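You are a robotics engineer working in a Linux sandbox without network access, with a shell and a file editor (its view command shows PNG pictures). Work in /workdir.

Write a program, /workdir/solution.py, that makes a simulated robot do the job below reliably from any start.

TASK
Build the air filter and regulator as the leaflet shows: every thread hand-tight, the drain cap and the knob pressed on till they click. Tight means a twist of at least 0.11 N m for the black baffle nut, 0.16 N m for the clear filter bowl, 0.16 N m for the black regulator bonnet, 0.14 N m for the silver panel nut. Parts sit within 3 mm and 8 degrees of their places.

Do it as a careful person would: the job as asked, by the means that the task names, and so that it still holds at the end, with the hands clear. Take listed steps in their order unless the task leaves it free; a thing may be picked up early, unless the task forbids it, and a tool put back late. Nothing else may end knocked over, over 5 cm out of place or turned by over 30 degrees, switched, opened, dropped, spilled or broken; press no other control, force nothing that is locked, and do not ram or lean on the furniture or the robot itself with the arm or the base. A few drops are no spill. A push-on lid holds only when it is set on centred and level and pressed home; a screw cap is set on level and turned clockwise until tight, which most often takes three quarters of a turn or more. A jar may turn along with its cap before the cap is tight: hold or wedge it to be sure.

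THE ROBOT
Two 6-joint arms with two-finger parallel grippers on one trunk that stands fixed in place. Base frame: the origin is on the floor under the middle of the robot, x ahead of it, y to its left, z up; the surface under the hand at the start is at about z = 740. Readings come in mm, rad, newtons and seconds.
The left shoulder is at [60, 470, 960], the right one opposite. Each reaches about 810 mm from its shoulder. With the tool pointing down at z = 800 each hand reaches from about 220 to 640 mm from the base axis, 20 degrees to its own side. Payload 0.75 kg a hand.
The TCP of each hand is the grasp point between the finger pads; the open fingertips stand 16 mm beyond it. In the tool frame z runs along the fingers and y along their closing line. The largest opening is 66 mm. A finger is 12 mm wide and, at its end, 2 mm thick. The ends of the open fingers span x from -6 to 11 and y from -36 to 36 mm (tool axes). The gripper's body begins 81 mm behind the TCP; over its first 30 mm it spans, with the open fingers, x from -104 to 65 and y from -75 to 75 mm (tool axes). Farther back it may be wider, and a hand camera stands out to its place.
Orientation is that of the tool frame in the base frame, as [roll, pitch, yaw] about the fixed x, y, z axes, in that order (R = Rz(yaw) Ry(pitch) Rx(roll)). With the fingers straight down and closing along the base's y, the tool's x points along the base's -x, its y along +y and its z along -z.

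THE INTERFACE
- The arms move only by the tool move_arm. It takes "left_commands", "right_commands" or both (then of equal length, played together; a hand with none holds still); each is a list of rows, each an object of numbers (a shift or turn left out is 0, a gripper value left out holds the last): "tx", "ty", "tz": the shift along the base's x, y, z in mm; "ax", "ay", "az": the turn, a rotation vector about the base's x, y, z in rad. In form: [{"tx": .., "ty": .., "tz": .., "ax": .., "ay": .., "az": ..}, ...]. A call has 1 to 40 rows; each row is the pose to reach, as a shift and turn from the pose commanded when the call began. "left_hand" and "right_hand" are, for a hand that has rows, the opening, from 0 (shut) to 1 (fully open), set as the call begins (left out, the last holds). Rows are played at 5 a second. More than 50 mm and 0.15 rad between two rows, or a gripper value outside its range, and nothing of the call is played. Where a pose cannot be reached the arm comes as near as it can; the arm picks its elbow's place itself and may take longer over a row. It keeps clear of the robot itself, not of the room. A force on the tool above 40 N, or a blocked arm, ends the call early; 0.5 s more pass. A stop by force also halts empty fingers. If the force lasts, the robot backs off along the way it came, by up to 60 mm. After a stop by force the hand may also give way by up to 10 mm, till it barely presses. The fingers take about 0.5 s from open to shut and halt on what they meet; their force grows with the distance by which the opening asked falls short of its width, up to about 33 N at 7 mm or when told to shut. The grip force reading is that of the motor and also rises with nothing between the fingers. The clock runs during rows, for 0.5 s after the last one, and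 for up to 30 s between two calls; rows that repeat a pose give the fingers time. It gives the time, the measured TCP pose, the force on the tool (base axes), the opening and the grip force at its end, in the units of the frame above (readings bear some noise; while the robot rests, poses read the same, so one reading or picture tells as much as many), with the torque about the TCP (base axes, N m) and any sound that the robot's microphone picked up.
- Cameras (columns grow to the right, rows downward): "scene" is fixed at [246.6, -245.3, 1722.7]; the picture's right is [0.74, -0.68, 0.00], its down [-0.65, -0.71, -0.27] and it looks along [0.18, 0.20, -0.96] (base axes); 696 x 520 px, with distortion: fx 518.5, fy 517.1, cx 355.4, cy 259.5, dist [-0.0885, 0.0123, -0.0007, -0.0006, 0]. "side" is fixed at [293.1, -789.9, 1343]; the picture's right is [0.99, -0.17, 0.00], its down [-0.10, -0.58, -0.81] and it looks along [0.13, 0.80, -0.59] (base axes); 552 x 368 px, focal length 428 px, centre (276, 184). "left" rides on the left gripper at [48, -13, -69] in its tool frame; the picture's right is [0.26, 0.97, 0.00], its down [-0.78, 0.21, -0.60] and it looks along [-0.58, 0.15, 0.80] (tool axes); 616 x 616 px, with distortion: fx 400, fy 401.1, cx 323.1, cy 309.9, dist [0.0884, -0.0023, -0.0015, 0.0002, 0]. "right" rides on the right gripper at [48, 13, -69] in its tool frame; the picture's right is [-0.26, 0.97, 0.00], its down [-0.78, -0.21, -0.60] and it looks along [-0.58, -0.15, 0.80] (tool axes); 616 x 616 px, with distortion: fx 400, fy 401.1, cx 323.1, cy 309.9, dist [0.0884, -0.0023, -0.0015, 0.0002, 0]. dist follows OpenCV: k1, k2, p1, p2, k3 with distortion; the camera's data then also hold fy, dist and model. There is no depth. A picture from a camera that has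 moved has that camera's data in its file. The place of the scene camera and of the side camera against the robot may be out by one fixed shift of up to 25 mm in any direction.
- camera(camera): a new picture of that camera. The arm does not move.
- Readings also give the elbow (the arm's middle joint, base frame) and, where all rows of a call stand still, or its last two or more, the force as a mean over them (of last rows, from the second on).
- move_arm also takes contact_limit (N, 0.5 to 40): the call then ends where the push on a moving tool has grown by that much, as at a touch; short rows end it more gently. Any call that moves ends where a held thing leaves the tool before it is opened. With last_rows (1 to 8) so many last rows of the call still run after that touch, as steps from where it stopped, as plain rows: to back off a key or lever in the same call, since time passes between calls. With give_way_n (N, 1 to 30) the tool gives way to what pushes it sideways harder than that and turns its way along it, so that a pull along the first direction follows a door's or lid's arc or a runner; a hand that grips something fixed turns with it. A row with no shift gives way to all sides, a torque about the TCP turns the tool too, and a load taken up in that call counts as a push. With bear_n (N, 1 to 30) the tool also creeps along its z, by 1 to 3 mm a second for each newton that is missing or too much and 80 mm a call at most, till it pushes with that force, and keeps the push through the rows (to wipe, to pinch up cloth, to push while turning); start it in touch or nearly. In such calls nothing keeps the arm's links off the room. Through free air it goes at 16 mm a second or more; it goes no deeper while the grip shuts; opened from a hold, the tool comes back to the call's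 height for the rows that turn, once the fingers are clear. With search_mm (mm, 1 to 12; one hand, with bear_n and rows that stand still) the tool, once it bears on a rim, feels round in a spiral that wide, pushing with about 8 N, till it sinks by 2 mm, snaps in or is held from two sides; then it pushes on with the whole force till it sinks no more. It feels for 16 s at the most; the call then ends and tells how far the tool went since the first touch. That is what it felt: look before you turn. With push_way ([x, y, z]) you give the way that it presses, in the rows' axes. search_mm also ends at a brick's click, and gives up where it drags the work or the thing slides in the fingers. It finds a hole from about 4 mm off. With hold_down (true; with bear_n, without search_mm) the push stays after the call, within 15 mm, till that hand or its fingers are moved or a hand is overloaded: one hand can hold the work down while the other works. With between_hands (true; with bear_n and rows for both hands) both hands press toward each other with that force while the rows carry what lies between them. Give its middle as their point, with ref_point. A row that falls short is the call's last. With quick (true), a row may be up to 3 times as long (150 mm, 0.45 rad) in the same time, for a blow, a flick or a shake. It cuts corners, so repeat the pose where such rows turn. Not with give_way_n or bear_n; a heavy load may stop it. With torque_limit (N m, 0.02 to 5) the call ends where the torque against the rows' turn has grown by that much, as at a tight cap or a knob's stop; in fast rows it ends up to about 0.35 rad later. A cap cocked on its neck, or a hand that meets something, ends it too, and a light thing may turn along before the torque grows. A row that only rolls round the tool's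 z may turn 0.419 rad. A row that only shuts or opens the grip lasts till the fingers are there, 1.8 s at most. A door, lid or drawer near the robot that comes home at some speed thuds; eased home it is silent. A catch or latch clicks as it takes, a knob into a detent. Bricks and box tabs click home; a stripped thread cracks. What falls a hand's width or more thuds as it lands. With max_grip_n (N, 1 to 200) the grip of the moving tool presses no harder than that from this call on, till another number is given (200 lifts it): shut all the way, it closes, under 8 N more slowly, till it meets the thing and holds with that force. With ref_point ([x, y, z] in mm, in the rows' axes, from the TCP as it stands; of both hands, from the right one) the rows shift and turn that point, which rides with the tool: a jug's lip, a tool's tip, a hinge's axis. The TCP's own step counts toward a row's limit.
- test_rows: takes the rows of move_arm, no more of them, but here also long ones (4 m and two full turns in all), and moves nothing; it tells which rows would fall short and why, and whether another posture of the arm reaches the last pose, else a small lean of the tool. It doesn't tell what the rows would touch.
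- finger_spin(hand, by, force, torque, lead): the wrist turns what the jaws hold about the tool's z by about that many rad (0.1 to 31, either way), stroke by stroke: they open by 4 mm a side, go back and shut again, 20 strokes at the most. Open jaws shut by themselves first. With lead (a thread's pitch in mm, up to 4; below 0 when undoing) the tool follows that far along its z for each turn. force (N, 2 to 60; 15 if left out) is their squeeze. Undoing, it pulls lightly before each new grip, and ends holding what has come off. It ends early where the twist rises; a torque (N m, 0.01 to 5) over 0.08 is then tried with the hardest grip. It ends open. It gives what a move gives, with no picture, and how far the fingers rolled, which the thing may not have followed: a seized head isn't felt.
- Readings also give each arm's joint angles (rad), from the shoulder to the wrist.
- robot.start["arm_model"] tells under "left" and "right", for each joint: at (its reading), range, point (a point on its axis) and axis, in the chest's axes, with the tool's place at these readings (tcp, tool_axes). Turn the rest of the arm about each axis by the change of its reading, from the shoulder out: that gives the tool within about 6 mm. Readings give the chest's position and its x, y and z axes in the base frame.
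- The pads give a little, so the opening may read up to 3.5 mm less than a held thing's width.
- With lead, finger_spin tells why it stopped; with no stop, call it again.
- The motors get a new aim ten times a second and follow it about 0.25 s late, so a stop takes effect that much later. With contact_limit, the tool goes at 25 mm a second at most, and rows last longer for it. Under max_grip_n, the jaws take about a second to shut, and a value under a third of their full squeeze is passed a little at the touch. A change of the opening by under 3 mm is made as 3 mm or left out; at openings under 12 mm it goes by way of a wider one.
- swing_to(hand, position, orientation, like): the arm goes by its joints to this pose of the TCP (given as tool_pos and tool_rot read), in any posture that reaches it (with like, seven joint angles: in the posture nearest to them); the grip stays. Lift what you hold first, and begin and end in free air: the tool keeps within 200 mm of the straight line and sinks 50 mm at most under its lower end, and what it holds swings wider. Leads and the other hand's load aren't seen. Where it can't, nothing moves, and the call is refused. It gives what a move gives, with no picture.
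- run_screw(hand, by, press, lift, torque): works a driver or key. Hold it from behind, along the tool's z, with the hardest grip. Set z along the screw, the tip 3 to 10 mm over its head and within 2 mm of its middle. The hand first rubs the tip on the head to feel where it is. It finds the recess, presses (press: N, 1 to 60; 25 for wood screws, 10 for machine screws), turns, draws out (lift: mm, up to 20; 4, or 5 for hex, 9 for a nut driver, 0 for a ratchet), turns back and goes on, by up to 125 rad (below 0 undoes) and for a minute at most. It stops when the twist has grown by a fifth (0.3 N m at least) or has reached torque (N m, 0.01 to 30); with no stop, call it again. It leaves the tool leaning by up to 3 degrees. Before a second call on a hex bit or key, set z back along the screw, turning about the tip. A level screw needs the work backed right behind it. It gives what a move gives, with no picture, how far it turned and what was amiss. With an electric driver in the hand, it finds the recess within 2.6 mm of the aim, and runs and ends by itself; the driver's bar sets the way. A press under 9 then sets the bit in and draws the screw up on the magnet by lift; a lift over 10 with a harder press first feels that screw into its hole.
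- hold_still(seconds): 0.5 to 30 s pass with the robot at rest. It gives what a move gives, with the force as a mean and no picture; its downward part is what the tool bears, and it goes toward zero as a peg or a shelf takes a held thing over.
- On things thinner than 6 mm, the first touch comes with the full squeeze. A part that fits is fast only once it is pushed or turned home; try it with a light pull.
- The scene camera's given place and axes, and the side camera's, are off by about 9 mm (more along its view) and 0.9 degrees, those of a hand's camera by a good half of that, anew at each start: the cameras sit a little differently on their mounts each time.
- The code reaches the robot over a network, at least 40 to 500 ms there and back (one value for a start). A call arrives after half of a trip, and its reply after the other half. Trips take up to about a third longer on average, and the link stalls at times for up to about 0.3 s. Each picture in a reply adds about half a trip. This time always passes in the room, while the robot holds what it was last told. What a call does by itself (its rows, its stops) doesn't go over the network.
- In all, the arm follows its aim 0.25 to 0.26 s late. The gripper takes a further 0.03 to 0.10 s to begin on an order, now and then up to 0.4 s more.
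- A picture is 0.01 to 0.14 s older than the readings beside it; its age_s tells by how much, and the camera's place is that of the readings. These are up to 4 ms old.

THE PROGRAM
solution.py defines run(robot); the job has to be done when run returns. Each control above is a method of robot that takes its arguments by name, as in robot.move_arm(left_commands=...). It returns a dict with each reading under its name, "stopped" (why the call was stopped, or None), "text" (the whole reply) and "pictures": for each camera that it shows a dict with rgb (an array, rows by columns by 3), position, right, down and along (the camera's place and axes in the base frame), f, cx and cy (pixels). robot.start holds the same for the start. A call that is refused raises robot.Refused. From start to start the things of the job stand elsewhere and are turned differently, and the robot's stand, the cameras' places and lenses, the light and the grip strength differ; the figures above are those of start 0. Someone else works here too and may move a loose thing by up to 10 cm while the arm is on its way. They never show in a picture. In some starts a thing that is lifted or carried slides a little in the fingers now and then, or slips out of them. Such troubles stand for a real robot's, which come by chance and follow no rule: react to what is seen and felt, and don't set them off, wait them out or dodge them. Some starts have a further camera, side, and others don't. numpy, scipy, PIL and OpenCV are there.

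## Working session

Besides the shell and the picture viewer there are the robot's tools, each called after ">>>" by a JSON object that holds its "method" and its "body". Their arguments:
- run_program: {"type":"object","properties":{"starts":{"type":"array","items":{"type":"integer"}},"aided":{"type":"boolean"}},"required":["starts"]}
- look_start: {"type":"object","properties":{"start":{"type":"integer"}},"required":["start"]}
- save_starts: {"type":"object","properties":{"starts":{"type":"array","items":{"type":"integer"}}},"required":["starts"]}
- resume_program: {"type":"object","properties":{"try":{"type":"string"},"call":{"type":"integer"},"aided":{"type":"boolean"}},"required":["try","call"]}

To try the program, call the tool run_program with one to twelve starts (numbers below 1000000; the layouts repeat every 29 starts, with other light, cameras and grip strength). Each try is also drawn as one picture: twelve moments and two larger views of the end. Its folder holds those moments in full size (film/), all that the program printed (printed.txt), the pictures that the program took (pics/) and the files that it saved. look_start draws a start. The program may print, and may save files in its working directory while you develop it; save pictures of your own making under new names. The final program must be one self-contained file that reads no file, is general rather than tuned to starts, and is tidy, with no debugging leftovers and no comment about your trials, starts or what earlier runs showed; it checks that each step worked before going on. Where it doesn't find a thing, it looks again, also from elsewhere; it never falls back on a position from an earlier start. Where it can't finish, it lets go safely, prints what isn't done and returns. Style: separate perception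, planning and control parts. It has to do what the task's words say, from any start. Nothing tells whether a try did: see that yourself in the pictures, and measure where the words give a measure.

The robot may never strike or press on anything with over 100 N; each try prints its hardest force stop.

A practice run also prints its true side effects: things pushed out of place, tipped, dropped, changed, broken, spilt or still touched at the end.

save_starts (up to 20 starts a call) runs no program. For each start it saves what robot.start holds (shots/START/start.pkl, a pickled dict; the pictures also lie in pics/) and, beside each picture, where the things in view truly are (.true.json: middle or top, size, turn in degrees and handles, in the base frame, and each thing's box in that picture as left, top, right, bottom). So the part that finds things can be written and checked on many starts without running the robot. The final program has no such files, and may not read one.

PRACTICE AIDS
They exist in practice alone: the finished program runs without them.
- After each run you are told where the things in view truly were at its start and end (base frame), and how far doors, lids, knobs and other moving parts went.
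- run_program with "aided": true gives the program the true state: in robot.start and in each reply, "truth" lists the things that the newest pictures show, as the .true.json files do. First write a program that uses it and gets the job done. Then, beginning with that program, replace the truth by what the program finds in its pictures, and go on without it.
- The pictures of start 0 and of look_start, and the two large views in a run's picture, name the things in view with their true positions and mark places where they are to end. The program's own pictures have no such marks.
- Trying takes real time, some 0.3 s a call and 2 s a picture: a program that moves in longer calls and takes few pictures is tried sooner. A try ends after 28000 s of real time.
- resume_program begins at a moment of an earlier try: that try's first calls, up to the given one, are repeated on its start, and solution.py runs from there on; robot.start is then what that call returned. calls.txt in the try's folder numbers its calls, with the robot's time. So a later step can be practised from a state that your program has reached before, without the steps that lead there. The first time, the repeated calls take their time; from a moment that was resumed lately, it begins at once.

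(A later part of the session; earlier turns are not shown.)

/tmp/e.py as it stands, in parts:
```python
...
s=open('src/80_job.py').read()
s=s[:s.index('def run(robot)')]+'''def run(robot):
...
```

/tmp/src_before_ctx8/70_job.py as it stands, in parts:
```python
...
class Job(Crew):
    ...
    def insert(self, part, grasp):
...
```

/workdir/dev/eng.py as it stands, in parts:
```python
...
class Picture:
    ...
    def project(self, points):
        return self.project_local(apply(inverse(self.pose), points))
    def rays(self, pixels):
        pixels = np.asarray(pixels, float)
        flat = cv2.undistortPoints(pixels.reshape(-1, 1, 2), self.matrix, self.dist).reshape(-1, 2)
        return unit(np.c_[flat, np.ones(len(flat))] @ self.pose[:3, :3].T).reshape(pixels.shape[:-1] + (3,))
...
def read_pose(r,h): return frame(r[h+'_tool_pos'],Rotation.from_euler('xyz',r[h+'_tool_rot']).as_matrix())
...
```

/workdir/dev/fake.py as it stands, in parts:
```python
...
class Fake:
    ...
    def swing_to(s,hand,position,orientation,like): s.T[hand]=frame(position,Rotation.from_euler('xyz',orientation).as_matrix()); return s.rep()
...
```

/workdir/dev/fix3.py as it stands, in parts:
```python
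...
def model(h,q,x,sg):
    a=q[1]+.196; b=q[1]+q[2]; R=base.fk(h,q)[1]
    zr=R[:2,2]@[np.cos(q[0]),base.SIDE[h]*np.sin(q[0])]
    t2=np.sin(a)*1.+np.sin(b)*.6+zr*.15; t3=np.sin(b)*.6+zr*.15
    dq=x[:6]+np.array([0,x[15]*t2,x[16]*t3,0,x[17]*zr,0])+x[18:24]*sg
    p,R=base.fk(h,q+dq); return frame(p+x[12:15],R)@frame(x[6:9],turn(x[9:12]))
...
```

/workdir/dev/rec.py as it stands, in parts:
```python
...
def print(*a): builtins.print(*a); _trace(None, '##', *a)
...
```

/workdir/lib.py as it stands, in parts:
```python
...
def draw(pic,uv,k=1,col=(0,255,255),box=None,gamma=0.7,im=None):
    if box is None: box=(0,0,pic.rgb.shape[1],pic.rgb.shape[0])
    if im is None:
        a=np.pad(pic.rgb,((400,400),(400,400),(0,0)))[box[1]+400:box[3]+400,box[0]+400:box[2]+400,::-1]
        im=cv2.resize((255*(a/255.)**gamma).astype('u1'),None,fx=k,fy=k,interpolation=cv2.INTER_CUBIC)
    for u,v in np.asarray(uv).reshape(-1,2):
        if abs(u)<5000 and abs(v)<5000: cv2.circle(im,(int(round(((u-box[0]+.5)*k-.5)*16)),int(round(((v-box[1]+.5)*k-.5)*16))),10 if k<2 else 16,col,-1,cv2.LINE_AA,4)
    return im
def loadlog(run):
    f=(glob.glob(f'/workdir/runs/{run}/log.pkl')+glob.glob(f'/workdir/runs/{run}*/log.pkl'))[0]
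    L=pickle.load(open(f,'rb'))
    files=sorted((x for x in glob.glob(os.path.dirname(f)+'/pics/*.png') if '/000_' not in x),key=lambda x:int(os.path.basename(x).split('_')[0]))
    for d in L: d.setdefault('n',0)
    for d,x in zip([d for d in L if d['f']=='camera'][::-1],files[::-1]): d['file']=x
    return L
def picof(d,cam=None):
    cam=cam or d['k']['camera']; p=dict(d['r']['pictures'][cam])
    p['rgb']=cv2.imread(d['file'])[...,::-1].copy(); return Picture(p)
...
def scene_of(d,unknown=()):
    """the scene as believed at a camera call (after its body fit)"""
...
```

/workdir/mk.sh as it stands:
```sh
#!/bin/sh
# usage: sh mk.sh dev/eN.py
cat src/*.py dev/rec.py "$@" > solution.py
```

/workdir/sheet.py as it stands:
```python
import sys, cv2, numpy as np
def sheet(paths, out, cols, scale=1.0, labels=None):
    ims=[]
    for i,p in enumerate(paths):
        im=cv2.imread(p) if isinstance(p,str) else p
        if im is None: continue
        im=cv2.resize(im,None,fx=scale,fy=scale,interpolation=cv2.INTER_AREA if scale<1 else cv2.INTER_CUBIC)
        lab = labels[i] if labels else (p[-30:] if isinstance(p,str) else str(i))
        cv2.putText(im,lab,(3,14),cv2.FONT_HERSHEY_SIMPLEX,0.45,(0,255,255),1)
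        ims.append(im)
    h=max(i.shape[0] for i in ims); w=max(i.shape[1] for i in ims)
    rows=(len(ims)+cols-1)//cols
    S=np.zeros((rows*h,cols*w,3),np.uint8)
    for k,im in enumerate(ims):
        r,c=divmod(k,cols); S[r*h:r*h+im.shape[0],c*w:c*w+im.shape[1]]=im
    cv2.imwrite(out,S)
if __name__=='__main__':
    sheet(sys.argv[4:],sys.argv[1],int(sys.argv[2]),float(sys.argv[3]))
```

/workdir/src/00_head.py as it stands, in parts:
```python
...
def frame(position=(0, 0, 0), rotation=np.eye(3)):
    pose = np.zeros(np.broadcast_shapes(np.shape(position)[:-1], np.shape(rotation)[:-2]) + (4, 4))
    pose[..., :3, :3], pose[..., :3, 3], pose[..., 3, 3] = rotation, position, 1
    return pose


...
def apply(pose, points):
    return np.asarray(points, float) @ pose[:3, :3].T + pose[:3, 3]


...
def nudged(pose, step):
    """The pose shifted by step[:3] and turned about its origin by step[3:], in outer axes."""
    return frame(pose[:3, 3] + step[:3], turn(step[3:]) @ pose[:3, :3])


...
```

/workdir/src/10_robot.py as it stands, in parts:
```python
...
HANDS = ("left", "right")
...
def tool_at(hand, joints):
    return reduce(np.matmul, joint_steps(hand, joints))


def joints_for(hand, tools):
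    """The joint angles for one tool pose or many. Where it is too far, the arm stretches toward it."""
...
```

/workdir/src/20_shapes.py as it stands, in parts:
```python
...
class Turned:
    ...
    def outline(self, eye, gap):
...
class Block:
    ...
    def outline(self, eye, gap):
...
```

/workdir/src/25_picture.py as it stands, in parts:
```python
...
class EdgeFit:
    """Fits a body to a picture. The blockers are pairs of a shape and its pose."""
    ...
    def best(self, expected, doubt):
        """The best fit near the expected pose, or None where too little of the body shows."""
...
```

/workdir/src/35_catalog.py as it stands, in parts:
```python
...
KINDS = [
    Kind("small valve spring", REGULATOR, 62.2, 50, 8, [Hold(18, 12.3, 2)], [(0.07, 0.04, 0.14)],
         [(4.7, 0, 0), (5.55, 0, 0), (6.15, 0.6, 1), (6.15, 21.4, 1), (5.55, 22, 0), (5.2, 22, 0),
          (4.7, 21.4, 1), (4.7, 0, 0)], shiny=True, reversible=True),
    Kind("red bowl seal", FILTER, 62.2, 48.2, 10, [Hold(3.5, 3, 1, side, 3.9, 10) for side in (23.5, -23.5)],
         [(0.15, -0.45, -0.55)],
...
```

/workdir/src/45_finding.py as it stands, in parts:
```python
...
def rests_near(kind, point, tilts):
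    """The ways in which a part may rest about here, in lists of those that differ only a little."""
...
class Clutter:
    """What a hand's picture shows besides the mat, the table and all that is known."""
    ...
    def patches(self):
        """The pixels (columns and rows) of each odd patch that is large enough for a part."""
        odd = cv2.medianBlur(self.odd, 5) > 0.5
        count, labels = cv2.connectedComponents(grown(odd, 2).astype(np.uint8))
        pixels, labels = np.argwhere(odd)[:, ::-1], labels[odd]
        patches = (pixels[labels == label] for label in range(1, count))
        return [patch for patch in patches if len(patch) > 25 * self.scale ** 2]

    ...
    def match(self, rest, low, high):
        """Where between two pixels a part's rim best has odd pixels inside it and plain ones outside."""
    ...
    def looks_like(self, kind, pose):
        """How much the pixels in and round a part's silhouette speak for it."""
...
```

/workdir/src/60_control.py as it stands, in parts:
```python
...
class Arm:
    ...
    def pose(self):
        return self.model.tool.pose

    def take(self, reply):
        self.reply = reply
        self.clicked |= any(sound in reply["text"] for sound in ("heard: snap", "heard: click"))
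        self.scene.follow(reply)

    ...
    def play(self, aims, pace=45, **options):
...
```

```bash
cd /workdir && python3 - <<'EOF'
exec(open('lib.py').read())
L=loadlog('037_start6'); D={d['n']:d for d in L}; ims=[]; lab=[]
kind=KINDS[10]; print(np.degrees(kind.rests))
for n in (913,917):
    d=D[n]; sc=scene_of(d); pic=picof(d); c=Clutter(sc,'right',pic)
    for patch in c.patches():
        if len(patch)<1500: continue
        low, high = patch.min(0), patch.max(0)
        ray = c.rays[tuple((low + high)[::-1] // 2)]
        point = c.eye + ray * (min(kind.radius, kind.height / 2) - 8 - c.eye[2]) / min(ray[2], -0.05)
        for rests in rests_near(kind, point, kind.rests[1:2]):
            F=[c.match(r,low,high) for r in rests]; print([round(f.merit,2) for f in F])
            f=max(F,key=lambda f:f.merit); axes=np.kron(np.eye(2), c.body[:3, :3])
            E=EdgeFit(pic,[kind.shape],c.blockers); s=E.best(c.body@f.pose,axes @ np.diag(np.square(f.rest.spread)) @ axes.T)
            print(f.middle,f.pose[:3,2],c.looks_like(kind,f.pose),s.support,s.surprise)
            im=draw(pic,pic.project(apply(c.body@f.pose,E.outline(c.body@f.pose)[:,0])))
            ims.append(draw(pic,pic.project(apply(s.pose,E.outline(s.pose)[:,0])),col=(0,0,255),im=im))
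sheet(ims,'v/a.png',4,1)
EOF
```

```text
[  0.    90.   104.93 180.  ]
[0.32, 0.16, 0.13, 0.16, 0.31, 0.31, 0.22, 0.13, 0.13, 0.25, 0.17, 0.17, 0.19, 0.25, 0.27, 0.21, 0.15, 0.18]
[-100.86  -71.57   23.5 ] [1. 0. 0.] 0.19306382784066156 0.27771464339752927 3.745687764237793
[0.34, 0.16, 0.13, 0.18, 0.32, 0.31, 0.2, 0.14, 0.14, 0.26, 0.18, 0.17, 0.21, 0.26, 0.26, 0.2, 0.16, 0.19]
[-103.5   -72.37   23.5 ] [1. 0. 0.] 0.26215503392159273 0.30188420133537036 10.94521400853144
```

View /workdir/v/a.png

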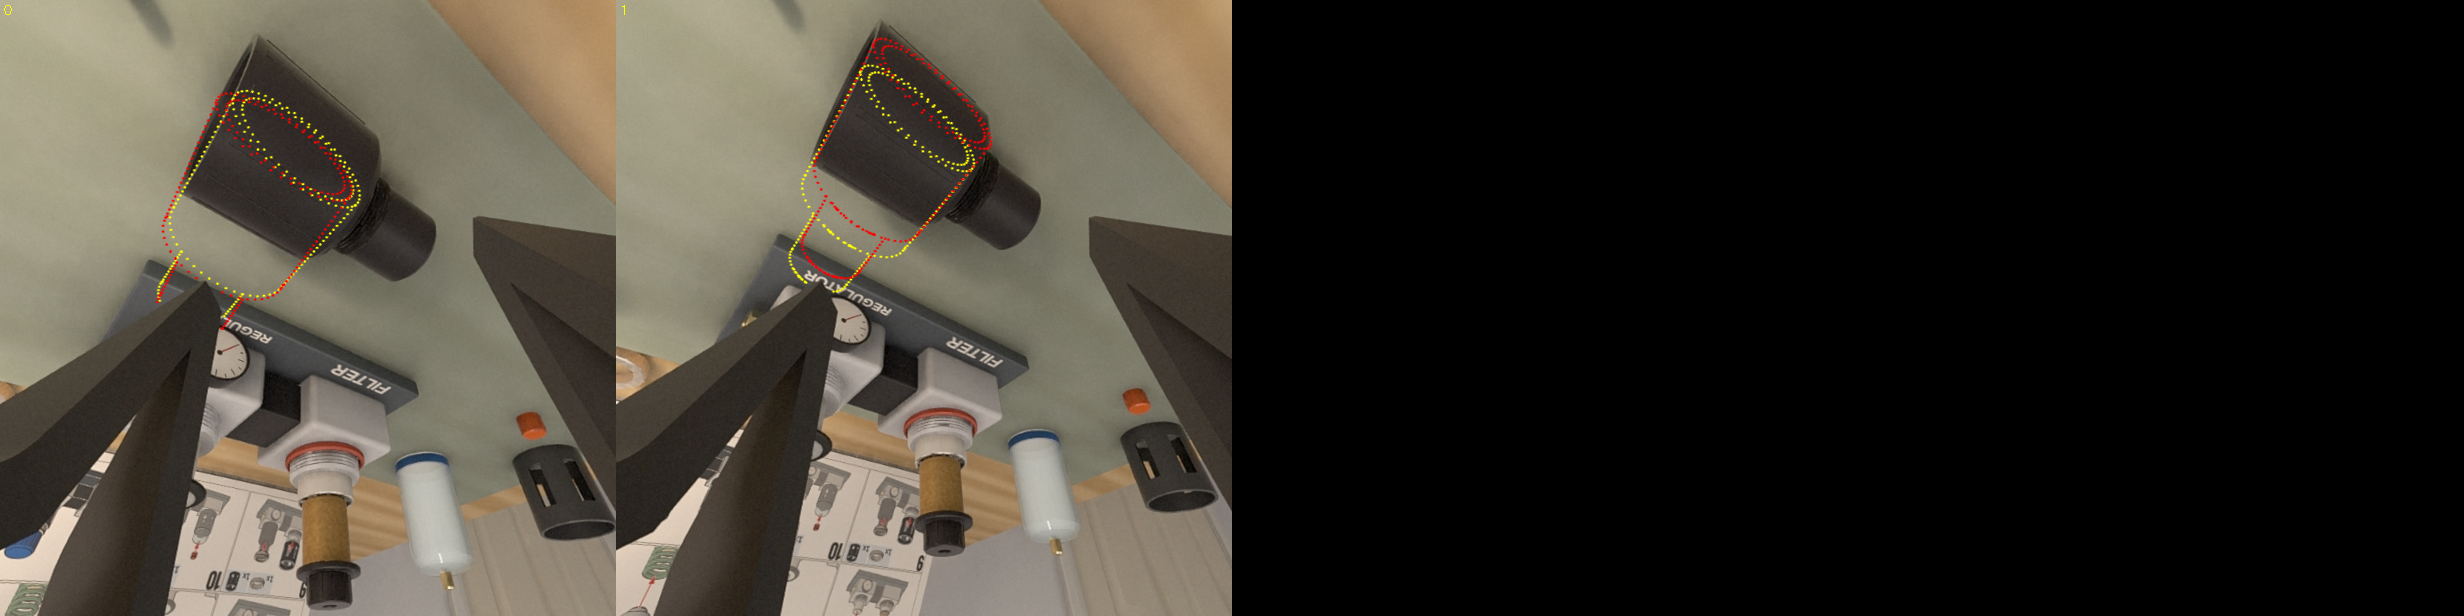

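```bash
cd /workdir && sed -n 6,75p runs/037_start6/trace.txt | cut -c1-90
```

```text
67  miss right [-0.1  0.7 -0.6  0.4  0.1 -0.2]
68  miss right [ 0.3  0.4 -0.5  0.2 -0.  -0. ]
69 pick right h18/w12/r14 t30 s20 c0 12.2
71 held 1 [-1.4 -0.2  1.8 -0.4  1.2  0.2]
75 held 1 [-1.8 -0.4  2.4 -0.6  1.5  0.4]
76  miss right [ 0.6 -1.4 -0.6  0.2  0.1  0. ]
77  miss right [-1.  -0.2 -1.7 -0.3 -0.  -0. ]
78  miss right [-0.7 -1.  -1.  -0.5  0.2  0.1]
79  miss right [-0.1 -0.4 -0.5 -0.3 -0.1 -0. ]
82  miss right [-1.5  1.5  0.5  0.6  0.6 -0.1]
83  miss right [-0.3  0.2 -1.2  0.1  0.2 -0.1]
84  miss right [ 0.1 -0.2 -1.2 -0.6 -0.4  0.7]
85  miss right [ 0.6 -0.6 -1.7  0.4  0.5 -0.2]
88  miss right [ 0.2  0.3 -0.8  0.1  0.  -0.5]
89  miss right [-0.2  1.   1.6  0.2  0.   0.1]
90  miss right [-0.8  0.4 -2.5 -0.1  0.4 -0.2]
91  miss right [ 0.1 -0.5 -0.8  0.   0.  -0.1]
91 at [ 0.1 -0.5 64.4  0.  -0. ] None
94 down 57.2 [ 0.5  0.  61.2  0.7  0.3] [2.7, 1.7, 6.1]
97 held 1 [-1.6 -0.4  2.2 -1.7  2.5  1. ]
98  miss right [-0.4  1.1  0.6  0.2 -0.1 -0.1]
99  miss right [ 0.3  1.2  1.9  0.3 -0.2 -0. ]
100  miss right [-0.7 -0.1 -0.5 -0.2  0.   0. ]
101  miss right [ 0.9  0.4  1.4 -0.  -0.   0.1]
104  miss right [ 1.3  0.6  2.3  0.2 -0.2 -0.2]
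105  miss right [ 0.8 -0.5 -0.6  0.1 -0.1 -0.1]
106  miss right [ 0.4 -0.7 -0.8 -0.1  0.1 -0.2]
107  miss right [ 0.  -0.5 -0.5 -0.  -0.  -0.1]
109 at [ 0.1 -0.4 65.   0.   0. ] None
112 down 57.2 [ 0.   1.2 61.3  0.1 -0.1] [3.9, 3.8, 4.8]
115 held 1 [-2.7 -0.4  2.5 -1.8  4.9  1. ]
116  miss right [-0.9 -0.4  0.6 -0.1  0.2  0.2]
117  miss right [-0.9  0.5  0.4 -0.1 -0.1  0.2]
118  miss right [-0.6  0.2  0.5  0.  -0.  -0. ]
121  miss right [-0.2 -0.1  1.3  0.1 -0.1  0. ]
122  miss right [-0.3 -0.7 -0.9 -0.   0.1  0. ]
123  miss right [-0.2 -0.4 -1.8 -0.1  0.1  0. ]
124  miss right [ 1.2 -0.2  1.2 -0.  -0.1 -0.1]
127  miss right [ 0.8  0.8  0.9  0.2 -0.3 -0. ]
128  miss right [0.6 0.  0.6 0.2 0.2 0.1]
129  miss right [ 0.8 -0.2  0.6 -0.  -0.2 -0. ]
130  miss right [ 0.1 -0.   0.3  0.   0.2 -0. ]
130 at [-0.  -0.  65.4  0.2 -0. ] None
133 down 57.2 [-0.8  0.  61.5  0.8  0.8] [-3.1, -4.5, 6.2]
136 held 1 [-2.6 -0.3  2.  -1.9  8.3  1. ]
137  miss right [-1.  -0.5 -2.1 -0.3  0.3  0.2]
138  miss right [ 0.2 -0.9 -0.3 -0.2 -0.1 -0.1]
139  miss right [ 0.9  0.3 -0.6  0.3 -0.2 -0.1]
140  miss right [ 0.2  0.2  0.2 -0.1  0.  -0.3]
143  miss right [-1.5  0.1 -0.7  0.3  0.   0.2]
144  miss right [-0.9  0.6 -3.3  0.2  0.3  0.1]
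145  miss right [ 0.2 -0.1  0.1  0.1 -0.1 -0.2]
147 at [ 0.4 -0.2 65.2  0.  -0.1] None
150 down 57.2 [ 1.   0.1 61.4  0.5  1. ] [-0.3, -1.3, 5.2]
151 ## Setback, small valve spring: it does not go on
163 found small valve spring 0.33 e7
163 carry small valve spring True 3.0 right h18/w12/r14 t30 s40 c0 [-96.3 -90.2  -2.2   0.
171  miss right [-0.7 -1.5 -0.9 -0.3  0.1  0. ]
172  miss right [-0.3  0.9 -0.3  0.3  0.2 -0.3]
173  miss right [ 0.9  0.5 -0.1  0.  -0.3  0.3]
174  miss right [ 0.2 -0.6 -0.4 -0.1 -0.2  0.4]
175 pick right h18/w12/r14 t30 s20 c0 11.5
177 held 1 [-0.6 -0.1  0.  -0.6  3.3  0.3]
181 held 1 [-0.1 -0.1 -0.9 -0.4  3.1  0.2]
182  miss right [-0.1  1.1  1.5  0.3  0.3 -0.3]
183  miss right [1.  0.4 0.9 0.2 0.1 0.2]
184  miss right [ 1.  -1.1 -0.9 -0.2 -0.   0.2]
185  miss right [ 0.6 -0.9 -0.9 -0.3 -0.1  0.1]
188  miss right [-0.9  0.7 -3.1  0.2  0.1  0.2]
189  miss right [-0.1 -0.1  2.3  0.2 -0.1 -0.2]
```

```bash
cd /workdir && for s in 0 3 20; do echo == $s; grep -v ' miss' runs/037_start$s/trace.txt | cut -c1-150 | head -38; done
```

```text
== 0
30 found 
30 CHECK 0
32 found small valve spring 0.45 e6
32 carry small valve spring True 1.8 right h18/w12/r14 t5 s40 c0 [-110.7 -181.5   -2.2   -0.1    0. ]
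41 pick right h18/w12/r14 t5 s20 c0 12.6
43 held 1 [-1.2  0.1  1.5  0.8 -7.7 -0.1]
47 held 1 [ -0.2   0.    1.    1.7 -10.5  -0.1]
63 at [ 1.   1.2 66.9 -0.1 -0.2] None
66 down 57.2 [ 2.7  1.8 62.3 -0.2 -0.1] [19.9, 16.3, -0.9]
69 held 1 [ -0.2   0.    1.3   2.2 -10.   -0.1]
85 at [ 1.5  1.2 66.3 -0.4 -0.2] None
88 down 57.2 [ 0.3  2.  59.7  0.  -0.4] [1.7, 1.5, 3.5]
91 down 54.2 [ 1.2 -0.  57.2 -1.  -0.6] [9.4, 7.7, -3.9]
92 down 51.2 [ 1.   0.6 53.3 -0.  -0.3] [-14.1, -11.3, 0.0]
96 on 2 True [-0.  -0.1 50.   0.3 -0.2] TRUE [-5.0, -3.0, 50.0] y-114 t0
96 CHECK on0
96 CHECK 1
99 found red bowl seal 0.63 e5
99 carry red bowl seal True 6.1 right h4/w3/r10 t50 s10 c0 [-144.6   86.7    4.2    0.1   -0.1]
112 pick right h4/w3/r10 t50 s20 c0 2.4
114 held 1 [ 0.7 -0.2  0.6  2.7  1.6 -3.1]
116 ## !! 116 move_arm stopped in row 16 (left hand): the force on the tool passed its limit at 56 N (the readings are from after the stop) (hand on t
116 ## Setback, red bowl seal: stopped in row 16 (left hand): the force on the tool passed its limit at 56 N (the readings are from after the stop) (h
133 on 2 True [-0.1  0.  50.  -0.   0.1] TRUE [-4.0, -4.0, 50.0] y-115 t0
136 found red bowl seal 0.31 e6
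136 carry red bowl seal True 5.8 right h4/w3/r10 t50 s90 c0 [-143.2   84.6    5.1   -0.    -0.1]
140 ## Setback, red bowl seal: it is not where it was
147 on 2 True [-0.   0.1 50.1  0.1 -0.1] TRUE [-4.0, -3.0, 50.0] y-115 t0
150 found red bowl seal 0.30 e5
150 carry red bowl seal True 5.7 right h4/w3/r10 t50 s90 c0 [-143.5   84.4    5.2   -0.    -0.1]
154 ## Setback, red bowl seal: it is not where it was
161 on 2 True [ 0.1  0.2 49.9 -0.1  0.1] TRUE [-4.0, -2.0, 50.0] y-115 t0
164 found red bowl seal 0.30 e5
164 carry red bowl seal True 5.8 right h4/w3/r10 t50 s90 c0 [-143.6   84.4    5.1   -0.    -0.1]
168 ## Setback, red bowl seal: it is not where it was
175 on 2 True [ 0.   0.  50.   0.  -0.1] TRUE [-4.0, -2.0, 50.0] y-115 t0
178 found red bowl seal 0.32 e5
178 carry red bowl seal True 5.7 right h4/w3/r10 t50 s90 c0 [-143.7   84.3    5.2   -0.    -0.1]
== 3
62 found steel spring button 0.13 e3
62 CHECK 0
68 found small valve spring 0.39 e2
68 carry small valve spring True 1.7 right h18/w12/r14 t0 s30 c0 [-160.3 -172.7   -2.1   -0.    -0.1]
77 pick right h18/w12/r14 t0 s30 c0 12.5
79 held 1 [-0.1 -0.2  0.1  0.5 -1.9 -0. ]
83 held 1 [-0.1  0.2  0.7  0.2 -0.8 -0. ]
89 at [ 0.4 -0.3 65.2  0.1 -0.2] None
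92 down 57.2 [-0.5 -0.6 55.8 -0.  -0.1] [1.5, 0.6, 3.6]
95 down 54.2 [ 0.1 -0.5 54.6 -0.1 -0.1] [-8.2, -5.4, 0.9]
96 down 51.2 [ 0.4  0.1 51.6 -0.  -0.1] [-11.0, -8.4, 2.5]
100 on 2 True [ 0.5  0.2 49.7  0.3 -0.9] TRUE [2.0, 1.0, 50.0] y-178 t0
100 CHECK on0
100 CHECK 1
103 found red bowl seal 0.48 e2
103 carry red bowl seal True 4.7 right h4/w3/r10 t-5 s150 c0 [-144.8   86.6    4.3    0.    -0. ]
116 pick right h4/w3/r10 t-5 s130 c0 2.9
118 held 1 [ 2.4  0.5 -0.6  2.4 -8.   0.8]
122 held 3 [ -4.    0.4  -0.5   3.9 -29.9  -0.1]
129 ## !! 129 move_arm right hand out of reach, approached as far as the arm can: row 4 (row 4: the arm would meet the other arm; short by 8.0 mm and 
129 ## Setback, red bowl seal: the arm fell short
132 ## !! 132 move_arm left hand out of reach, approached as far as the arm can: row 1 (row 1: the arm would meet the other arm; short by 7.0 mm and 0
132 ## Setback, red bowl seal: the arm fell short
135 ## !! 135 move_arm left hand out of reach, approached as far as the arm can: row 1 (row 1: the arm would meet the other arm; short by 9.0 mm and 0
135 ## Setback, red bowl seal: the arm fell short
138 ## !! 138 move_arm left hand out of reach, approached as far as the arm can: row 1 (row 1: the arm would meet the other arm; short by 10.0 mm and 
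138 ## Setback, red bowl seal: the arm fell short
141 ## !! 141 move_arm left hand out of reach, approached as far as the arm can: row 1 (row 1: the arm would meet the other arm; short by 9.0 mm and 0
141 ## Setback, red bowl seal: the arm fell short
144 ## !! 144 move_arm left hand out of reach, approached as far as the arm can: row 1 (row 1: the arm would meet the other arm; short by 9.0 mm and 0
144 ## Setback, red bowl seal: the arm fell short
147 ## !! 147 move_arm left hand out of reach, approached as far as the arm can: row 1 (row 1: the arm would meet the other arm; short by 9.0 mm and 0
147 ## Setback, red bowl seal: the arm fell short
150 ## !! 150 move_arm left hand out of reach, approached as far as the arm can: row 1 (row 1: the arm would meet the other arm; short by 9.0 mm and 0
150 ## Setback, red bowl seal: the arm fell short
150 ## Stopped: gave up on: red bowl seal
153 ## !! 153 move_arm left hand out of reach, approached as far as the arm can: row 1 (row 1: the arm would meet the other arm; short by 9.0 mm and 0
153 ## Stopped: the arm fell short
== 20
61 found brass poppet 0.17 e3
61 CHECK 0
64 found small valve spring 0.32 e3
64 carry small valve spring True 2.0 right h18/w12/r14 t5 s40 c0 [-102.9 -112.9   -2.1   -0.    -0.1]
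73 pick right h18/w12/r14 t5 s330 c0 12.5
75 held 1 [-0.4 -0.1  0.3  1.  -0.1 -0.1]
79 held 1 [ 0.6  0.   1.   0.8 -4.2 -0.1]
92 at [ 0.4  0.2 64.9  0.1 -0.1] None
95 down 57.2 [ 0.1 -0.7 57.3  0.7  0.8] [3.4, 3.0, 3.7]
98 down 54.2 [ 0.1 -0.2 54.5  1.   1. ] [17.2, 13.4, -2.2]
99 down 51.2 [ 0.1 -0.1 51.6  0.3  0.1] [16.0, 13.0, -2.3]
103 on 2 True [-0.2  0.  49.7  0.6 -0.7] TRUE [-1.0, -3.0, 50.0] y77 t0
103 CHECK on0
103 CHECK 1
106 found red bowl seal 0.48 e2
106 carry red bowl seal True 6.0 right h4/w3/r10 t50 s10 c0 [-145.    86.7    4.4    0.    -0. ]
119 pick right h4/w3/r10 t50 s10 c0 1.7
121 held 1 [ 0.3 -0.3  0.4  0.7  1.1 -0.8]
122 ## !! 122 move_arm heard: thud | stopped in row 14 (right hand): the held thing left the tool [reset]
122 ## Setback, red bowl seal: stopped in row 14 (right hand): the held thing left the tool; the commanded pose is now the measured one
133 on 2 True [-0.3 -0.1 50.4  0.2  0.1] TRUE [-1.0, -3.0, 50.0] y77 t0
139 on 1 True [-0.3 -0.4 47.4 -4.7  4.4] TRUE [-10.0, 4.0, 57.0] y-95 t22
139 CHECK on1
150 push [-0.   0.4  1.7] [-2.8, -2.2, 2.9]
151 push [-0.8 -0.5 -3.5] [0.7, 1.6, 3.0]
152 push [-1.3 -0.9 -5. ] [0.6, 0.3, 5.3]
156 pressed right h5/w46/r0 t25 s50 c0 0 [ 0.  -0.  48.2 -0.   0. ] TRUE [-8.0, 2.0, 57.0] y-94 t22
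156 ## Setback, red bowl seal: it did not go home
163 on 2 True [-0.2  0.1 50.2  0.2  0.1] TRUE [-1.0, -3.0, 50.0] y77 t0
169 on 1 True [-1.  -0.1 52.  -5.2  7.5] TRUE [-8.0, 2.0, 57.0] y-94 t22
177 push [-0.7 -1.1 -0.9] [-2.0, -0.7, 4.2]
178 push [-1.2 -1.7 -4.8] [-4.0, -3.7, 4.7]
179 push [-1.1 -1.6 -4.8] [-6.0, -6.1, 8.8]
183 pressed right h5/w46/r0 t25 s50 c0 0 [ 0.  -0.  48.2 -0.   0. ] TRUE [-3.0, -1.0, 56.0] y-95 t22
183 ## Setback, red bowl seal: it did not go home
190 on 2 True [-0.2  0.1 50.1  0.2 -0.1] TRUE [-1.0, -3.0, 50.0] y77 t0
196 on 1 True [-0.5  0.  53.1  1.   1.8] TRUE [-3.0, -1.0, 56.0] y-95 t22
204 push [ 0.2 -0.3  0.3] [3.2, 3.4, 3.7]
```

```bash
cd /workdir && cat dev/lag2.py | head -40; python3 - <<'EOF'
exec(open('lib.py').read())
L=loadlog('037_start6')
print(L[76]['r']['text'][:1500])
EOF
```

```text
from lib import *
def collect(path,res=None):
    L=pickle.load(open(path+'/log.pkl','rb')); out=[]; cmd={}; prev={}
    if res:
        n,st,first=pickle.load(open(glob.glob('runs/%s*/checks.pkl'%res[0])[0],'rb'))[res[1]]
        cmd={h:tool_at(h,st['arms'][h][0]['aim']) for h in HANDS}
    for d in L:
        r,k=d['r'],d['k']
        if d['f']=='swing_to': cmd[k['hand']]=frame(k['position'],Rotation.from_euler('xyz',k['orientation']).as_matrix())
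        if d['f']=='move_arm':
            for h in HANDS:
                if h+'_commands' not in k or h not in cmd: continue
                if r['stopped'] or 'out of reach' in r['text']: del cmd[h]; continue
                R=np.array([list(x.values()) for x in k[h+'_commands']]); A=joints_for(h,np.array([cmd[h]]+[nudged(cmd[h],x) for x in R])); cmd[h]=nudged(cmd[h],R[-1])
                q=joints_for(h,read_pose(r,h))
                if len(R)>3 and np.abs(R[-1]-R[-3]).max()<1e-9 and r[h+'_grasp_force']<2 and h+'_hand' not in k:
                    D=np.diff(A,axis=0)[-3]; out.append((h,q,q-A[-1],D,q-prev.get(h,q)))
        if 'left_tool_pos' in r: prev={h:joints_for(h,read_pose(r,h)) for h in HANDS}
    return out
def feats(h,q):
    J=tool_jacobian(h,q); T=tool_at(h,q)
    lever=lambda p:(J[:3]+np.cross(J[3:].T,T[:3,:3]@p).T)[2]/1000
    return -lever(np.array([0,0,-120.])),-(lever(np.array([100.,0,-120]))-lever(np.array([0,0,-120.]))),(305.85*np.sin(q[1]+.196)+300*np.sin(q[1]+q[2]))/1000
def fit(D,name):
    F=[feats(h,q) for h,q,*_ in D]; lag=1000*np.array([d[2] for d in D]); S=np.array([d[3] for d in D]); M=np.array([d[4] for d in D]); row=[]
    for j in range(6):
        ok=(np.abs(S[:,j])>.002)&(np.sign(S[:,j])==np.sign(M[:,j]))&(np.abs(M[:,j])>.005); s=-np.sign(S[ok,j]); g=np.array([f[0][j] for f in F])[ok]; x=np.array([f[1][j] for f in F])[ok]
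        A={0:np.c_[s],1:np.c_[s,g,s*np.abs(g),s*0+1],2:np.c_[s,g,s*np.abs(g),s*0+1],3:np.c_[s,g,x],4:np.c_[s,g,x],5:np.c_[s,x]}[j]
        c=np.linalg.lstsq(A,lag[ok,j],rcond=None)[0]
        old=np.array([usual_lags(d[1])[int(d[3][j]>0),j] for d in D])[ok]*1000
        row.append('%s %.1f/%.1f'%(np.round(c,1).tolist(),np.std(lag[ok,j]-A@c),np.sqrt(np.mean((lag[ok,j]-old)**2))))
    print(name,len(D),' | '.join(row))
time_s: 241.8
left_tool_pos: [461.0, 84.9, 895.8]
left_tool_rot: [3.131, 0.861, 2.166]
left_ft_force: [0.2, 1.0, 1.8]
left_mean force: [0.13, 1.31, 2.58]
left_wrist_torque: [-0.09, 0.18, -0.25]
left_grip_width: 65.9
left_grasp_force: 0.0
left_joint angles: [0.693, 0.407, 0.0, 1.833, 1.281, 0.211, -1.463]
left_elbow: [192.9, 359.3, 1211.9]
right_tool_pos: [539.8, -23.8, 854.8]
right_tool_rot: [-3.126, 0.501, -2.424]
right_ft_force: [1.6, 0.3, 3.7]
right_mean force: [2.0, 1.32, 3.64]
right_wrist_torque: [-0.12, 0.26, -0.02]
right_grip_width: 12.2
right_grasp_force: 10.8
right_joint angles: [0.761, 0.88, 0.0, 0.944, -0.051, 0.819, 0.07]
right_elbow: [255.1, -285.0, 1104.9]
right joints allow a turn about the tool's z of: [2.967, -3.142]
chest position: [-0.1, 0.0, 960.0]
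chest axes: [[1.0, 0.0, 0.0], [0.0, 1.0, 0.0], [0.0, 0.0, 1.0]]
```

```bash
cd /workdir && cat >> lib.py <<'EOF'
def joint_log(L):
    """per move: n, hand, aims [rows+1,6], angles before, after, call"""
    out=[]; cmd={}; prev={}
    for d in L:
        r,k=d['r'],d['k']
        if d['f']=='swing_to': cmd[k['hand']]=frame(k['position'],Rotation.from_euler('xyz',k['orientation']).as_matrix())
        if d['f']=='move_arm':
            for h in HANDS:
                if h+'_commands' not in k or h not in cmd: continue
                if r['stopped'] or 'out of reach' in r['text']: del cmd[h]; continue
                R=np.array([list(x.values()) for x in k[h+'_commands']]); A=joints_for(h,np.array([cmd[h]]+[nudged(cmd[h],x) for x in R])); cmd[h]=nudged(cmd[h],R[-1])
                out.append((d['n'],h,A,prev.get(h),joints_for(h,read_pose(r,h)),d))
        if 'left_tool_pos' in r: prev={h:joints_for(h,read_pose(r,h)) for h in HANDS}
    return out
EOF
python3 - <<'EOF'
exec(open('lib.py').read())
np.set_printoptions(precision=1,formatter={'float':lambda x:'%5.1f'%x})
J=joint_log(loadlog('037_start6'))
for n,h,A,q0,q,d in J:
    if 76<=n<=130 and h=='right': print(n,len(A)-1,'daim',1000*(A[-1]-A[0])[:5],'dq',1000*(q-q0)[:5],'lag',1000*(q-A[-1])[:5])
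EOF
```

```text
76 5 daim [  2.3   9.2  28.4  -8.0 -40.6] dq [  1.0  10.6  21.8  -0.4 -36.4] lag [ -5.8   5.8   4.4  11.1   2.5]
77 3 daim [  2.4   1.8 -14.6  -4.0  11.0] dq [  5.9   3.0  -3.2 -13.7   5.0] lag [ -2.2   7.0  15.8   1.3  -3.4]
78 4 daim [ -8.1 -42.7  -2.8  11.2   0.6] dq [ -1.8   1.0  -6.0   3.3   9.7] lag [  4.0  50.7  12.6  -6.6   5.7]
79 3 daim [ -0.5  -1.0  12.4   3.3  -7.5] dq [  0.4  -0.8   1.8  -2.3  -6.8] lag [  5.0  51.0   1.9 -12.2   6.4]
82 4 daim [  8.5  52.4   4.0   0.0 -12.8] dq [ -0.0   7.1   4.5  17.4 -13.4] lag [ -3.5   5.7   2.4   5.2   5.7]
83 3 daim [  0.3   0.8 -11.1 -16.1   0.0] dq [  0.5   3.6  -1.6 -14.7   0.9] lag [ -3.3   8.5  11.9   6.6   6.6]
84 4 daim [ -0.0 -44.8  10.9  -2.0  -0.0] dq [  1.0   0.3  -0.3  -9.0  -0.0] lag [ -2.3  53.6   0.7  -0.5   6.6]
85 3 daim [ -8.0  -2.0   1.2  15.8  -0.6] dq [ -5.2  -0.4   2.1  20.7  -3.4] lag [  0.4  55.1   1.6   4.4   3.9]
88 3 daim [  9.1  -2.4   2.2 -16.9  -1.3] dq [  6.5  -0.4  -0.4 -25.2  -0.4] lag [ -2.2  57.1  -1.0  -3.9   4.9]
89 3 daim [ -5.0  -1.9   1.8   4.5   0.0] dq [ -0.7  -3.7  -0.5   9.1   1.4] lag [  2.1  55.4  -3.3   0.8   6.3]
90 4 daim [ -0.3  48.6   2.1  -0.7  -0.2] dq [  0.5   6.4  -1.3  -1.5   3.1] lag [  2.9  13.3  -6.8   0.0   9.5]
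91 4 daim [ -0.6 -48.0   3.1  -1.6  -3.3] dq [ -1.7  -5.7   7.5  -1.9  -7.8] lag [  1.8  55.6  -2.4  -0.3   5.0]
92 6 daim [  5.5  54.6   5.1  -3.0 -15.5] dq [  0.2   5.6   1.3  -1.0  -9.8] lag [ -3.4   6.6  -6.2   1.7  10.6]
95 6 daim [  1.6 -72.9  14.4  -7.9  -0.9] dq [  4.5 -25.8  21.9 -10.8  -3.3] lag [ -0.6  53.7   1.2  -1.2   8.2]
98 4 daim [  3.5  43.8 -15.2 -18.1  -0.8] dq [  3.8   0.7  -3.2 -18.7  -6.1] lag [ -0.2  10.6  13.2  -1.8   2.9]
99 3 daim [ -4.1   0.6  -0.6  -0.2   3.5] dq [ -1.1  -0.5  -2.9   2.1   1.1] lag [  2.8   9.5  10.9   0.6   0.6]
100 4 daim [ -0.5   0.9  15.1   1.1   1.7] dq [  0.4   1.0   3.7  -3.0   3.4] lag [  3.7   9.6  -0.5  -3.6   2.2]
101 3 daim [ -0.8   0.2 -13.7  -1.7  -2.7] dq [ -1.9   2.7 -11.1   4.6   6.0] lag [  2.5  12.0   2.1   2.8  10.9]
104 3 daim [  4.5   4.8  20.8  -0.0 -21.4] dq [  0.8   4.7  10.1  -7.1 -20.1] lag [ -1.2  11.8  -8.7  -4.3  12.2]
105 4 daim [  0.3 -43.6   5.4  -5.0  -2.4] dq [ -0.6  -0.0   9.4  -0.9  -7.4] lag [ -2.2  55.5  -4.7  -0.2   7.2]
106 3 daim [  0.8  -0.4 -11.3   1.6   9.2] dq [  0.4   1.0  -2.6  -0.1   5.7] lag [ -2.6  56.9   4.0  -1.9   3.6]
107 3 daim [  0.5  -1.1  10.1   1.7  -6.4] dq [  0.4  -2.5   4.4   0.6  -4.1] lag [ -2.7  55.5  -1.7  -3.0   6.0]
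110 6 daim [  0.4  54.7   6.9  -2.2 -18.2] dq [  1.2   4.5   7.7   1.5 -21.6] lag [ -1.9   5.2  -1.0   0.6   2.6]
113 6 daim [ -5.5 -68.2   2.6   4.0  15.5] dq [ -0.8 -16.9   2.1   0.3  16.5] lag [  2.8  56.6  -1.5  -3.2   3.7]
116 3 daim [ -0.6 -22.0  55.3  -5.8 -66.4] dq [ -1.1 -25.8  55.4   0.1 -57.9] lag [  2.3  52.7  -1.4   2.7  12.2]
117 4 daim [  5.3  43.9  -6.7  -4.4  -3.8] dq [  2.2   0.4   2.3  -8.3  -7.1] lag [ -0.8   9.2   7.6  -1.1   9.0]
118 3 daim [ -5.0   1.6  -2.3   3.3   7.3] dq [ -0.5   0.0  -0.5  -0.5   0.7] lag [  3.7   7.7   9.4  -4.9   2.4]
121 3 daim [ -0.5   6.6  22.0  -7.8 -30.3] dq [ -1.1   3.1  15.3  -3.0 -26.3] lag [  3.2   4.2   2.7  -0.1   6.4]
122 3 daim [  0.0   2.8 -10.2  -0.3   6.8] dq [ -0.6   2.9   0.6   0.7   0.4] lag [  2.6   4.4  13.4   1.0   0.0]
123 3 daim [  4.7   0.8  -3.4  -0.9   1.8] dq [  0.2   3.5  -4.3   0.3   2.8] lag [ -1.8   7.1  12.5   2.2   1.0]
124 4 daim [  0.3 -48.8  -0.4  -1.1  -0.0] dq [ -0.4  -1.5  -6.2  -4.2   4.0] lag [ -2.5  54.4   6.7  -1.0   5.1]
127 3 daim [  0.7  -1.6  13.8   3.9  -9.7] dq [  1.3  -1.5   6.9  -1.8 -12.2] lag [ -1.9  54.5  -0.2  -6.7   2.6]
128 3 daim [ -5.5  -0.3   1.1   1.8   6.3] dq [ -3.0   0.4  -2.1  14.2   6.7] lag [  0.6  55.1  -3.4   5.8   3.0]
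129 3 daim [  5.2  -0.5   2.6  -5.7  -3.1] dq [  2.3  -0.6   2.2 -15.9  -2.4] lag [ -2.3  55.1  -3.8  -4.4   3.6]
130 3 daim [  0.2  -0.0   1.1  -1.3   1.7] dq [ -0.4   0.6  -1.7   8.2   4.7] lag [ -2.9  55.7  -6.7   5.1   6.6]
```

```bash
cd /workdir && python3 - <<'EOF'
exec(open('lib.py').read())
np.set_printoptions(precision=1,formatter={'float':lambda x:'%5.1f'%x})
L=loadlog('037_start6'); J=joint_log(L)
S=[(n,h,A,q0,q,d) for n,h,A,q0,q,d in J if np.abs(A-A[0]).max()<1e-7 and d['k'].get(h+'_hand',0)>.3 and L[n-1]['r'].get(h+'_grasp_force',0)<2]
for n,h,A,q0,q,d in S[:14]: print(n,h[0],len(A)-1,'dq',1000*(q-q0),'lag',1000*(q-A[-1]))
print(len(S),np.std([1000*(q-q0) for n,h,A,q0,q,d in S],0))
# idle arm
print([ (d['n'],d['r']['left_tool_pos'],d['r']['left_tool_rot']) for d in L[76:92] if 'left_tool_pos' in d['r']][:8])
EOF
```

```text
59 r 3 dq [  0.7   3.0  -2.0  -2.5   2.0   2.0] lag [ -0.2   2.7   6.5  -1.4  -1.2   5.0]
161 r 3 dq [  0.1  -0.7   0.0  -0.0  -1.3   0.1] lag [  4.9  16.5   2.8  -6.0  -5.4   5.3]
164 r 3 dq [ -0.5  -0.7   6.2   0.1  -6.4  -0.6] lag [ -2.1  -0.1   7.1  -1.3   1.4  -3.6]
227 r 3 dq [  0.2  -0.4  -0.1  -0.0   0.4   0.2] lag [ -4.5  19.0  -4.1  -1.3   0.8  -6.6]
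252 l 3 dq [ 12.8  -3.4  -3.0   5.1  -3.1  -6.4] lag [ 13.4  49.6  11.0   7.3  -5.8  -3.1]
266 l 3 dq [ -0.4  -0.2  -0.2   0.1   0.4  -0.5] lag [ -9.8  30.2   2.4   4.8 -13.8 -12.0]
274 r 3 dq [  1.6   1.0   2.7  -7.5  -4.7   6.9] lag [ -0.2   3.4   3.4  -6.8  -1.7   5.5]
340 l 3 dq [  0.3   4.2  -0.6   0.0   1.4   6.2] lag [ -0.7   1.5   0.8   4.6   3.8  -5.3]
352 r 3 dq [  0.7  -0.2  -0.4  -0.1  -0.4   0.8] lag [  3.9  11.8   7.5  -3.7  -8.6  -0.3]
387 r 3 dq [ -1.4  -0.3   3.0   2.2  -6.7  -4.9] lag [ -6.0   3.3   1.9  -1.8  -0.5  -2.5]
399 l 3 dq [  0.0   0.0   0.0   0.0   0.0   0.0] lag [  9.8  22.5   3.0   0.6  -6.6   4.2]
428 l 3 dq [  0.0   0.0   0.0   0.0   0.0   0.0] lag [ -2.0  -8.2   3.6  -1.0   6.2   0.0]
440 r 3 dq [  0.1   0.7  -0.9  -0.0   0.1   0.1] lag [  0.2  24.4  -0.2  -4.6  -7.7  -1.2]
494 l 3 dq [ -0.2   0.0  -5.5   0.0   5.5  -0.2] lag [ -2.9  52.1  11.6   0.9   0.5  -8.0]
24 [  2.6   1.4   3.2   4.8   3.7   5.9]
[(76, [461.0, 84.9, 895.8], [3.131, 0.861, 2.166]), (77, [461.0, 84.9, 895.7], [3.131, 0.861, 2.166]), (78, [461.0, 84.9, 895.7], [3.131, 0.861, 2.166]), (79, [461.0, 84.9, 895.7], [3.131, 0.861, 2.166]), (82, [461.0, 84.9, 895.7], [3.131, 0.861, 2.166]), (83, [461.0, 84.9, 895.7], [3.131, 0.861, 2.166]), (84, [461.0, 84.9, 895.7], [3.131, 0.861, 2.166]), (85, [461.0, 84.9, 895.7], [3.131, 0.861, 2.166])]
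```

```bash
cd /workdir && cat > dev/e26.py <<'EOF'
RESUME=None
def go(job):
    arm=job.arms['right']; R=job.robot; h='right'
    q0=np.array([0.761,0.80,0.944,-0.051,0.819,0.07])
    def exact(q):
        T=tool_at(h,q); arm.take(R.swing_to(hand=h,like=np.insert(q,2,0).tolist(),position=T[:3,3].tolist(),orientation=Rotation.from_matrix(T[:3,:3]).as_euler('xyz').tolist())); arm.aim=q
    ways={'swing':exact,'row':lambda q:arm.play([q]),'row3':lambda q:arm.play([q]*3),'contact':lambda q:arm.play([q],contact_limit=40),
          'give':lambda q:arm.play([q],give_way_n=30),'quick':lambda q:arm.play([q],quick=True),'ref':lambda q:arm.play([q],ref_point=[0,0,0])}
    for name,f in ways.items():
        try:
            exact(q0+.08); exact(q0); lags=[]; t=arm.reply['time_s']
            for i in range(1,13):
                q=q0-.003*i; f(q); lags.append(1000*(arm.model.angles-q))
            print(name,'dt %.1f'%((arm.reply['time_s']-t)/12),np.mean(lags,0),np.std(lags,0))
            if name in('swing','row'): print(np.array(lags).T)
        except Exception as e: print(name,str(e)[:200])
EOF
sh mk.sh dev/e26.py
```

```text
(no output)
```

>>> {"method": "run_program", "body": {"starts": [6]}}

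```text
start 6: the program ran to its end; ended at 87 s after 98 calls; force stops 0; side effects: none; picture: runs/038_start6/film.png
truly, at the start (base frame, mm): red bowl seal middle [395.0, 170.0, 761.0], turned -90.0 degrees; white swirl vane middle [395.0, 250.0, 758.0], turned -90.0 degrees; bronze filter element middle [395.0, 325.0, 768.0], turned -90.0 degrees; black bowl guard middle [515.0, 325.0, 782.0], turned -90.0 degrees; small valve spring middle [446.0, -103.0, 763.0], turned 146.0 degrees; brass poppet middle [316.0, -128.0, 748.0], turned -99.0 degrees; white valve seat middle [395.0, -250.0, 763.0], turned -90.0 degrees; black diaphragm middle [346.0, 48.0, 759.0], turned 83.0 degrees; green main spring middle [349.0, -243.0, 768.0], turned 116.0 degrees; steel spring button middle [498.0, -256.0, 759.0], turned 150.0 degrees; black baffle nut middle [601.0, 330.0, 759.0], turned -146.0 degrees; clear filter bowl middle [590.0, 240.0, 800.0], turned -90.0 degrees; orange drain cap middle [480.0, 245.0, 759.0], turned -90.0 degrees; black regulator bonnet middle [612.0, -260.0, 778.0], turned 34.0 degrees; silver panel nut middle [684.0, -108.0, 745.0], turned -66.0 degrees; blue adjusting knob middle [572.0, -170.0, 767.0], turned -12.0 degrees
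truly, at the end (base frame, mm): red bowl seal middle [395.0, 170.0, 761.0], turned -90.0 degrees; white swirl vane middle [395.0, 250.0, 758.0], turned -90.0 degrees; bronze filter element middle [395.0, 325.0, 768.0], turned -90.0 degrees; black bowl guard middle [515.0, 325.0, 782.0], turned -90.0 degrees; brass poppet middle [316.0, -128.0, 748.0], turned -99.0 degrees; white valve seat middle [395.0, -250.0, 763.0], turned -90.0 degrees; black diaphragm middle [346.0, 48.0, 759.0], turned 83.0 degrees; green main spring middle [349.0, -243.0, 768.0], turned 116.0 degrees; steel spring button middle [498.0, -256.0, 759.0], turned 150.0 degrees; black baffle nut middle [601.0, 330.0, 759.0], turned -146.0 degrees; clear filter bowl middle [590.0, 240.0, 800.0], turned -90.0 degrees; orange drain cap middle [480.0, 245.0, 759.0], turned -90.0 degrees; black regulator bonnet middle [609.0, -255.0, 778.0], turned 121.0 degrees; silver panel nut middle [684.0, -108.0, 745.0], turned -66.0 degrees; blue adjusting knob middle [572.0, -170.0, 767.0], turned -12.0 degrees; filter regulator body middle [541.0, 35.0, 811.0], turned -90.0 degrees
swing dt 0.8 [ 3.2 55.2  6.3  1.7  8.3  2.6] [0.8 1.5 2.2 2.8 3.  1.7]
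[[ 3.7  3.6  2.   2.2  4.2  3.2  3.6  4.1  2.7  3.2  3.9  1.8]
 [54.6 54.5 53.3 55.8 56.6 56.5 56.7 54.4 57.4 52.2 54.9 55.8]
 [ 8.2  7.1  5.7 10.2  6.   9.   3.8  8.   2.6  6.2  5.5  3.4]
 [-0.1 -2.7  4.2  6.6 -1.3 -0.9  0.6  1.   2.9  3.3  0.9  5.7]
 [11.5  7.9  7.1  4.2  7.6 10.7 11.4  8.4 12.5  1.9  6.8  9.5]
 [ 5.4  4.4  0.7  2.7  2.9  4.3  1.9  3.4  0.9  1.2  3.6 -0.4]]
row dt 0.8 [ 1.7 53.9  9.6  5.4  7.5 -1.1] [0.8 2.  3.2 2.3 4.1 1.4]
[[ 1.4  3.2  0.5  2.8  2.7  2.2  1.1  1.2  0.7  0.9  2.1  1.7]
 [55.9 57.7 50.2 54.9 52.5 53.2 54.8 51.3 52.2 53.9 54.3 55.8]
 [ 6.9  6.7 11.1  3.1  9.6 10.4 10.2 11.6 15.7 12.7 10.5  6.8]
 [ 4.3  1.6  6.1  2.   3.7  4.9  8.3  7.1  8.6  7.7  3.8  7.3]
 [13.4 13.8 -0.2 12.2  5.9  6.3  8.8  4.8  6.6  2.6  6.1  9.8]
 [-1.3 -1.6 -1.6  0.1  1.6  1.3 -1.1 -1.5 -1.9 -2.3 -1.6 -3.3]]
row3 dt 1.2 [ 2.8 56.7  5.2  1.1  9.5  2.9] [0.9 1.9 3.6 2.2 2.9 1.5]
contact dt 0.8 [ 3.1 53.  11.9  3.2  4.4  2.7] [1.1 2.  2.9 3.5 3.3 2.3]
give dt 0.8 [ 2.4 53.5 11.4  3.4  4.  -1.1] [0.8 2.  3.5 2.9 3.8 1.6]
quick dt 0.8 [ 2.  51.6 13.2  5.8  4.1 -3.6] [1.  2.9 4.3 3.3 4.3 2.1]
ref dt 0.8 [ 3.3 55.6  6.4  0.5  8.2  4.8] [1.  2.6 4.2 1.8 4.1 1.5]
calls 98 real 63 cpu 0 MB 104
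```

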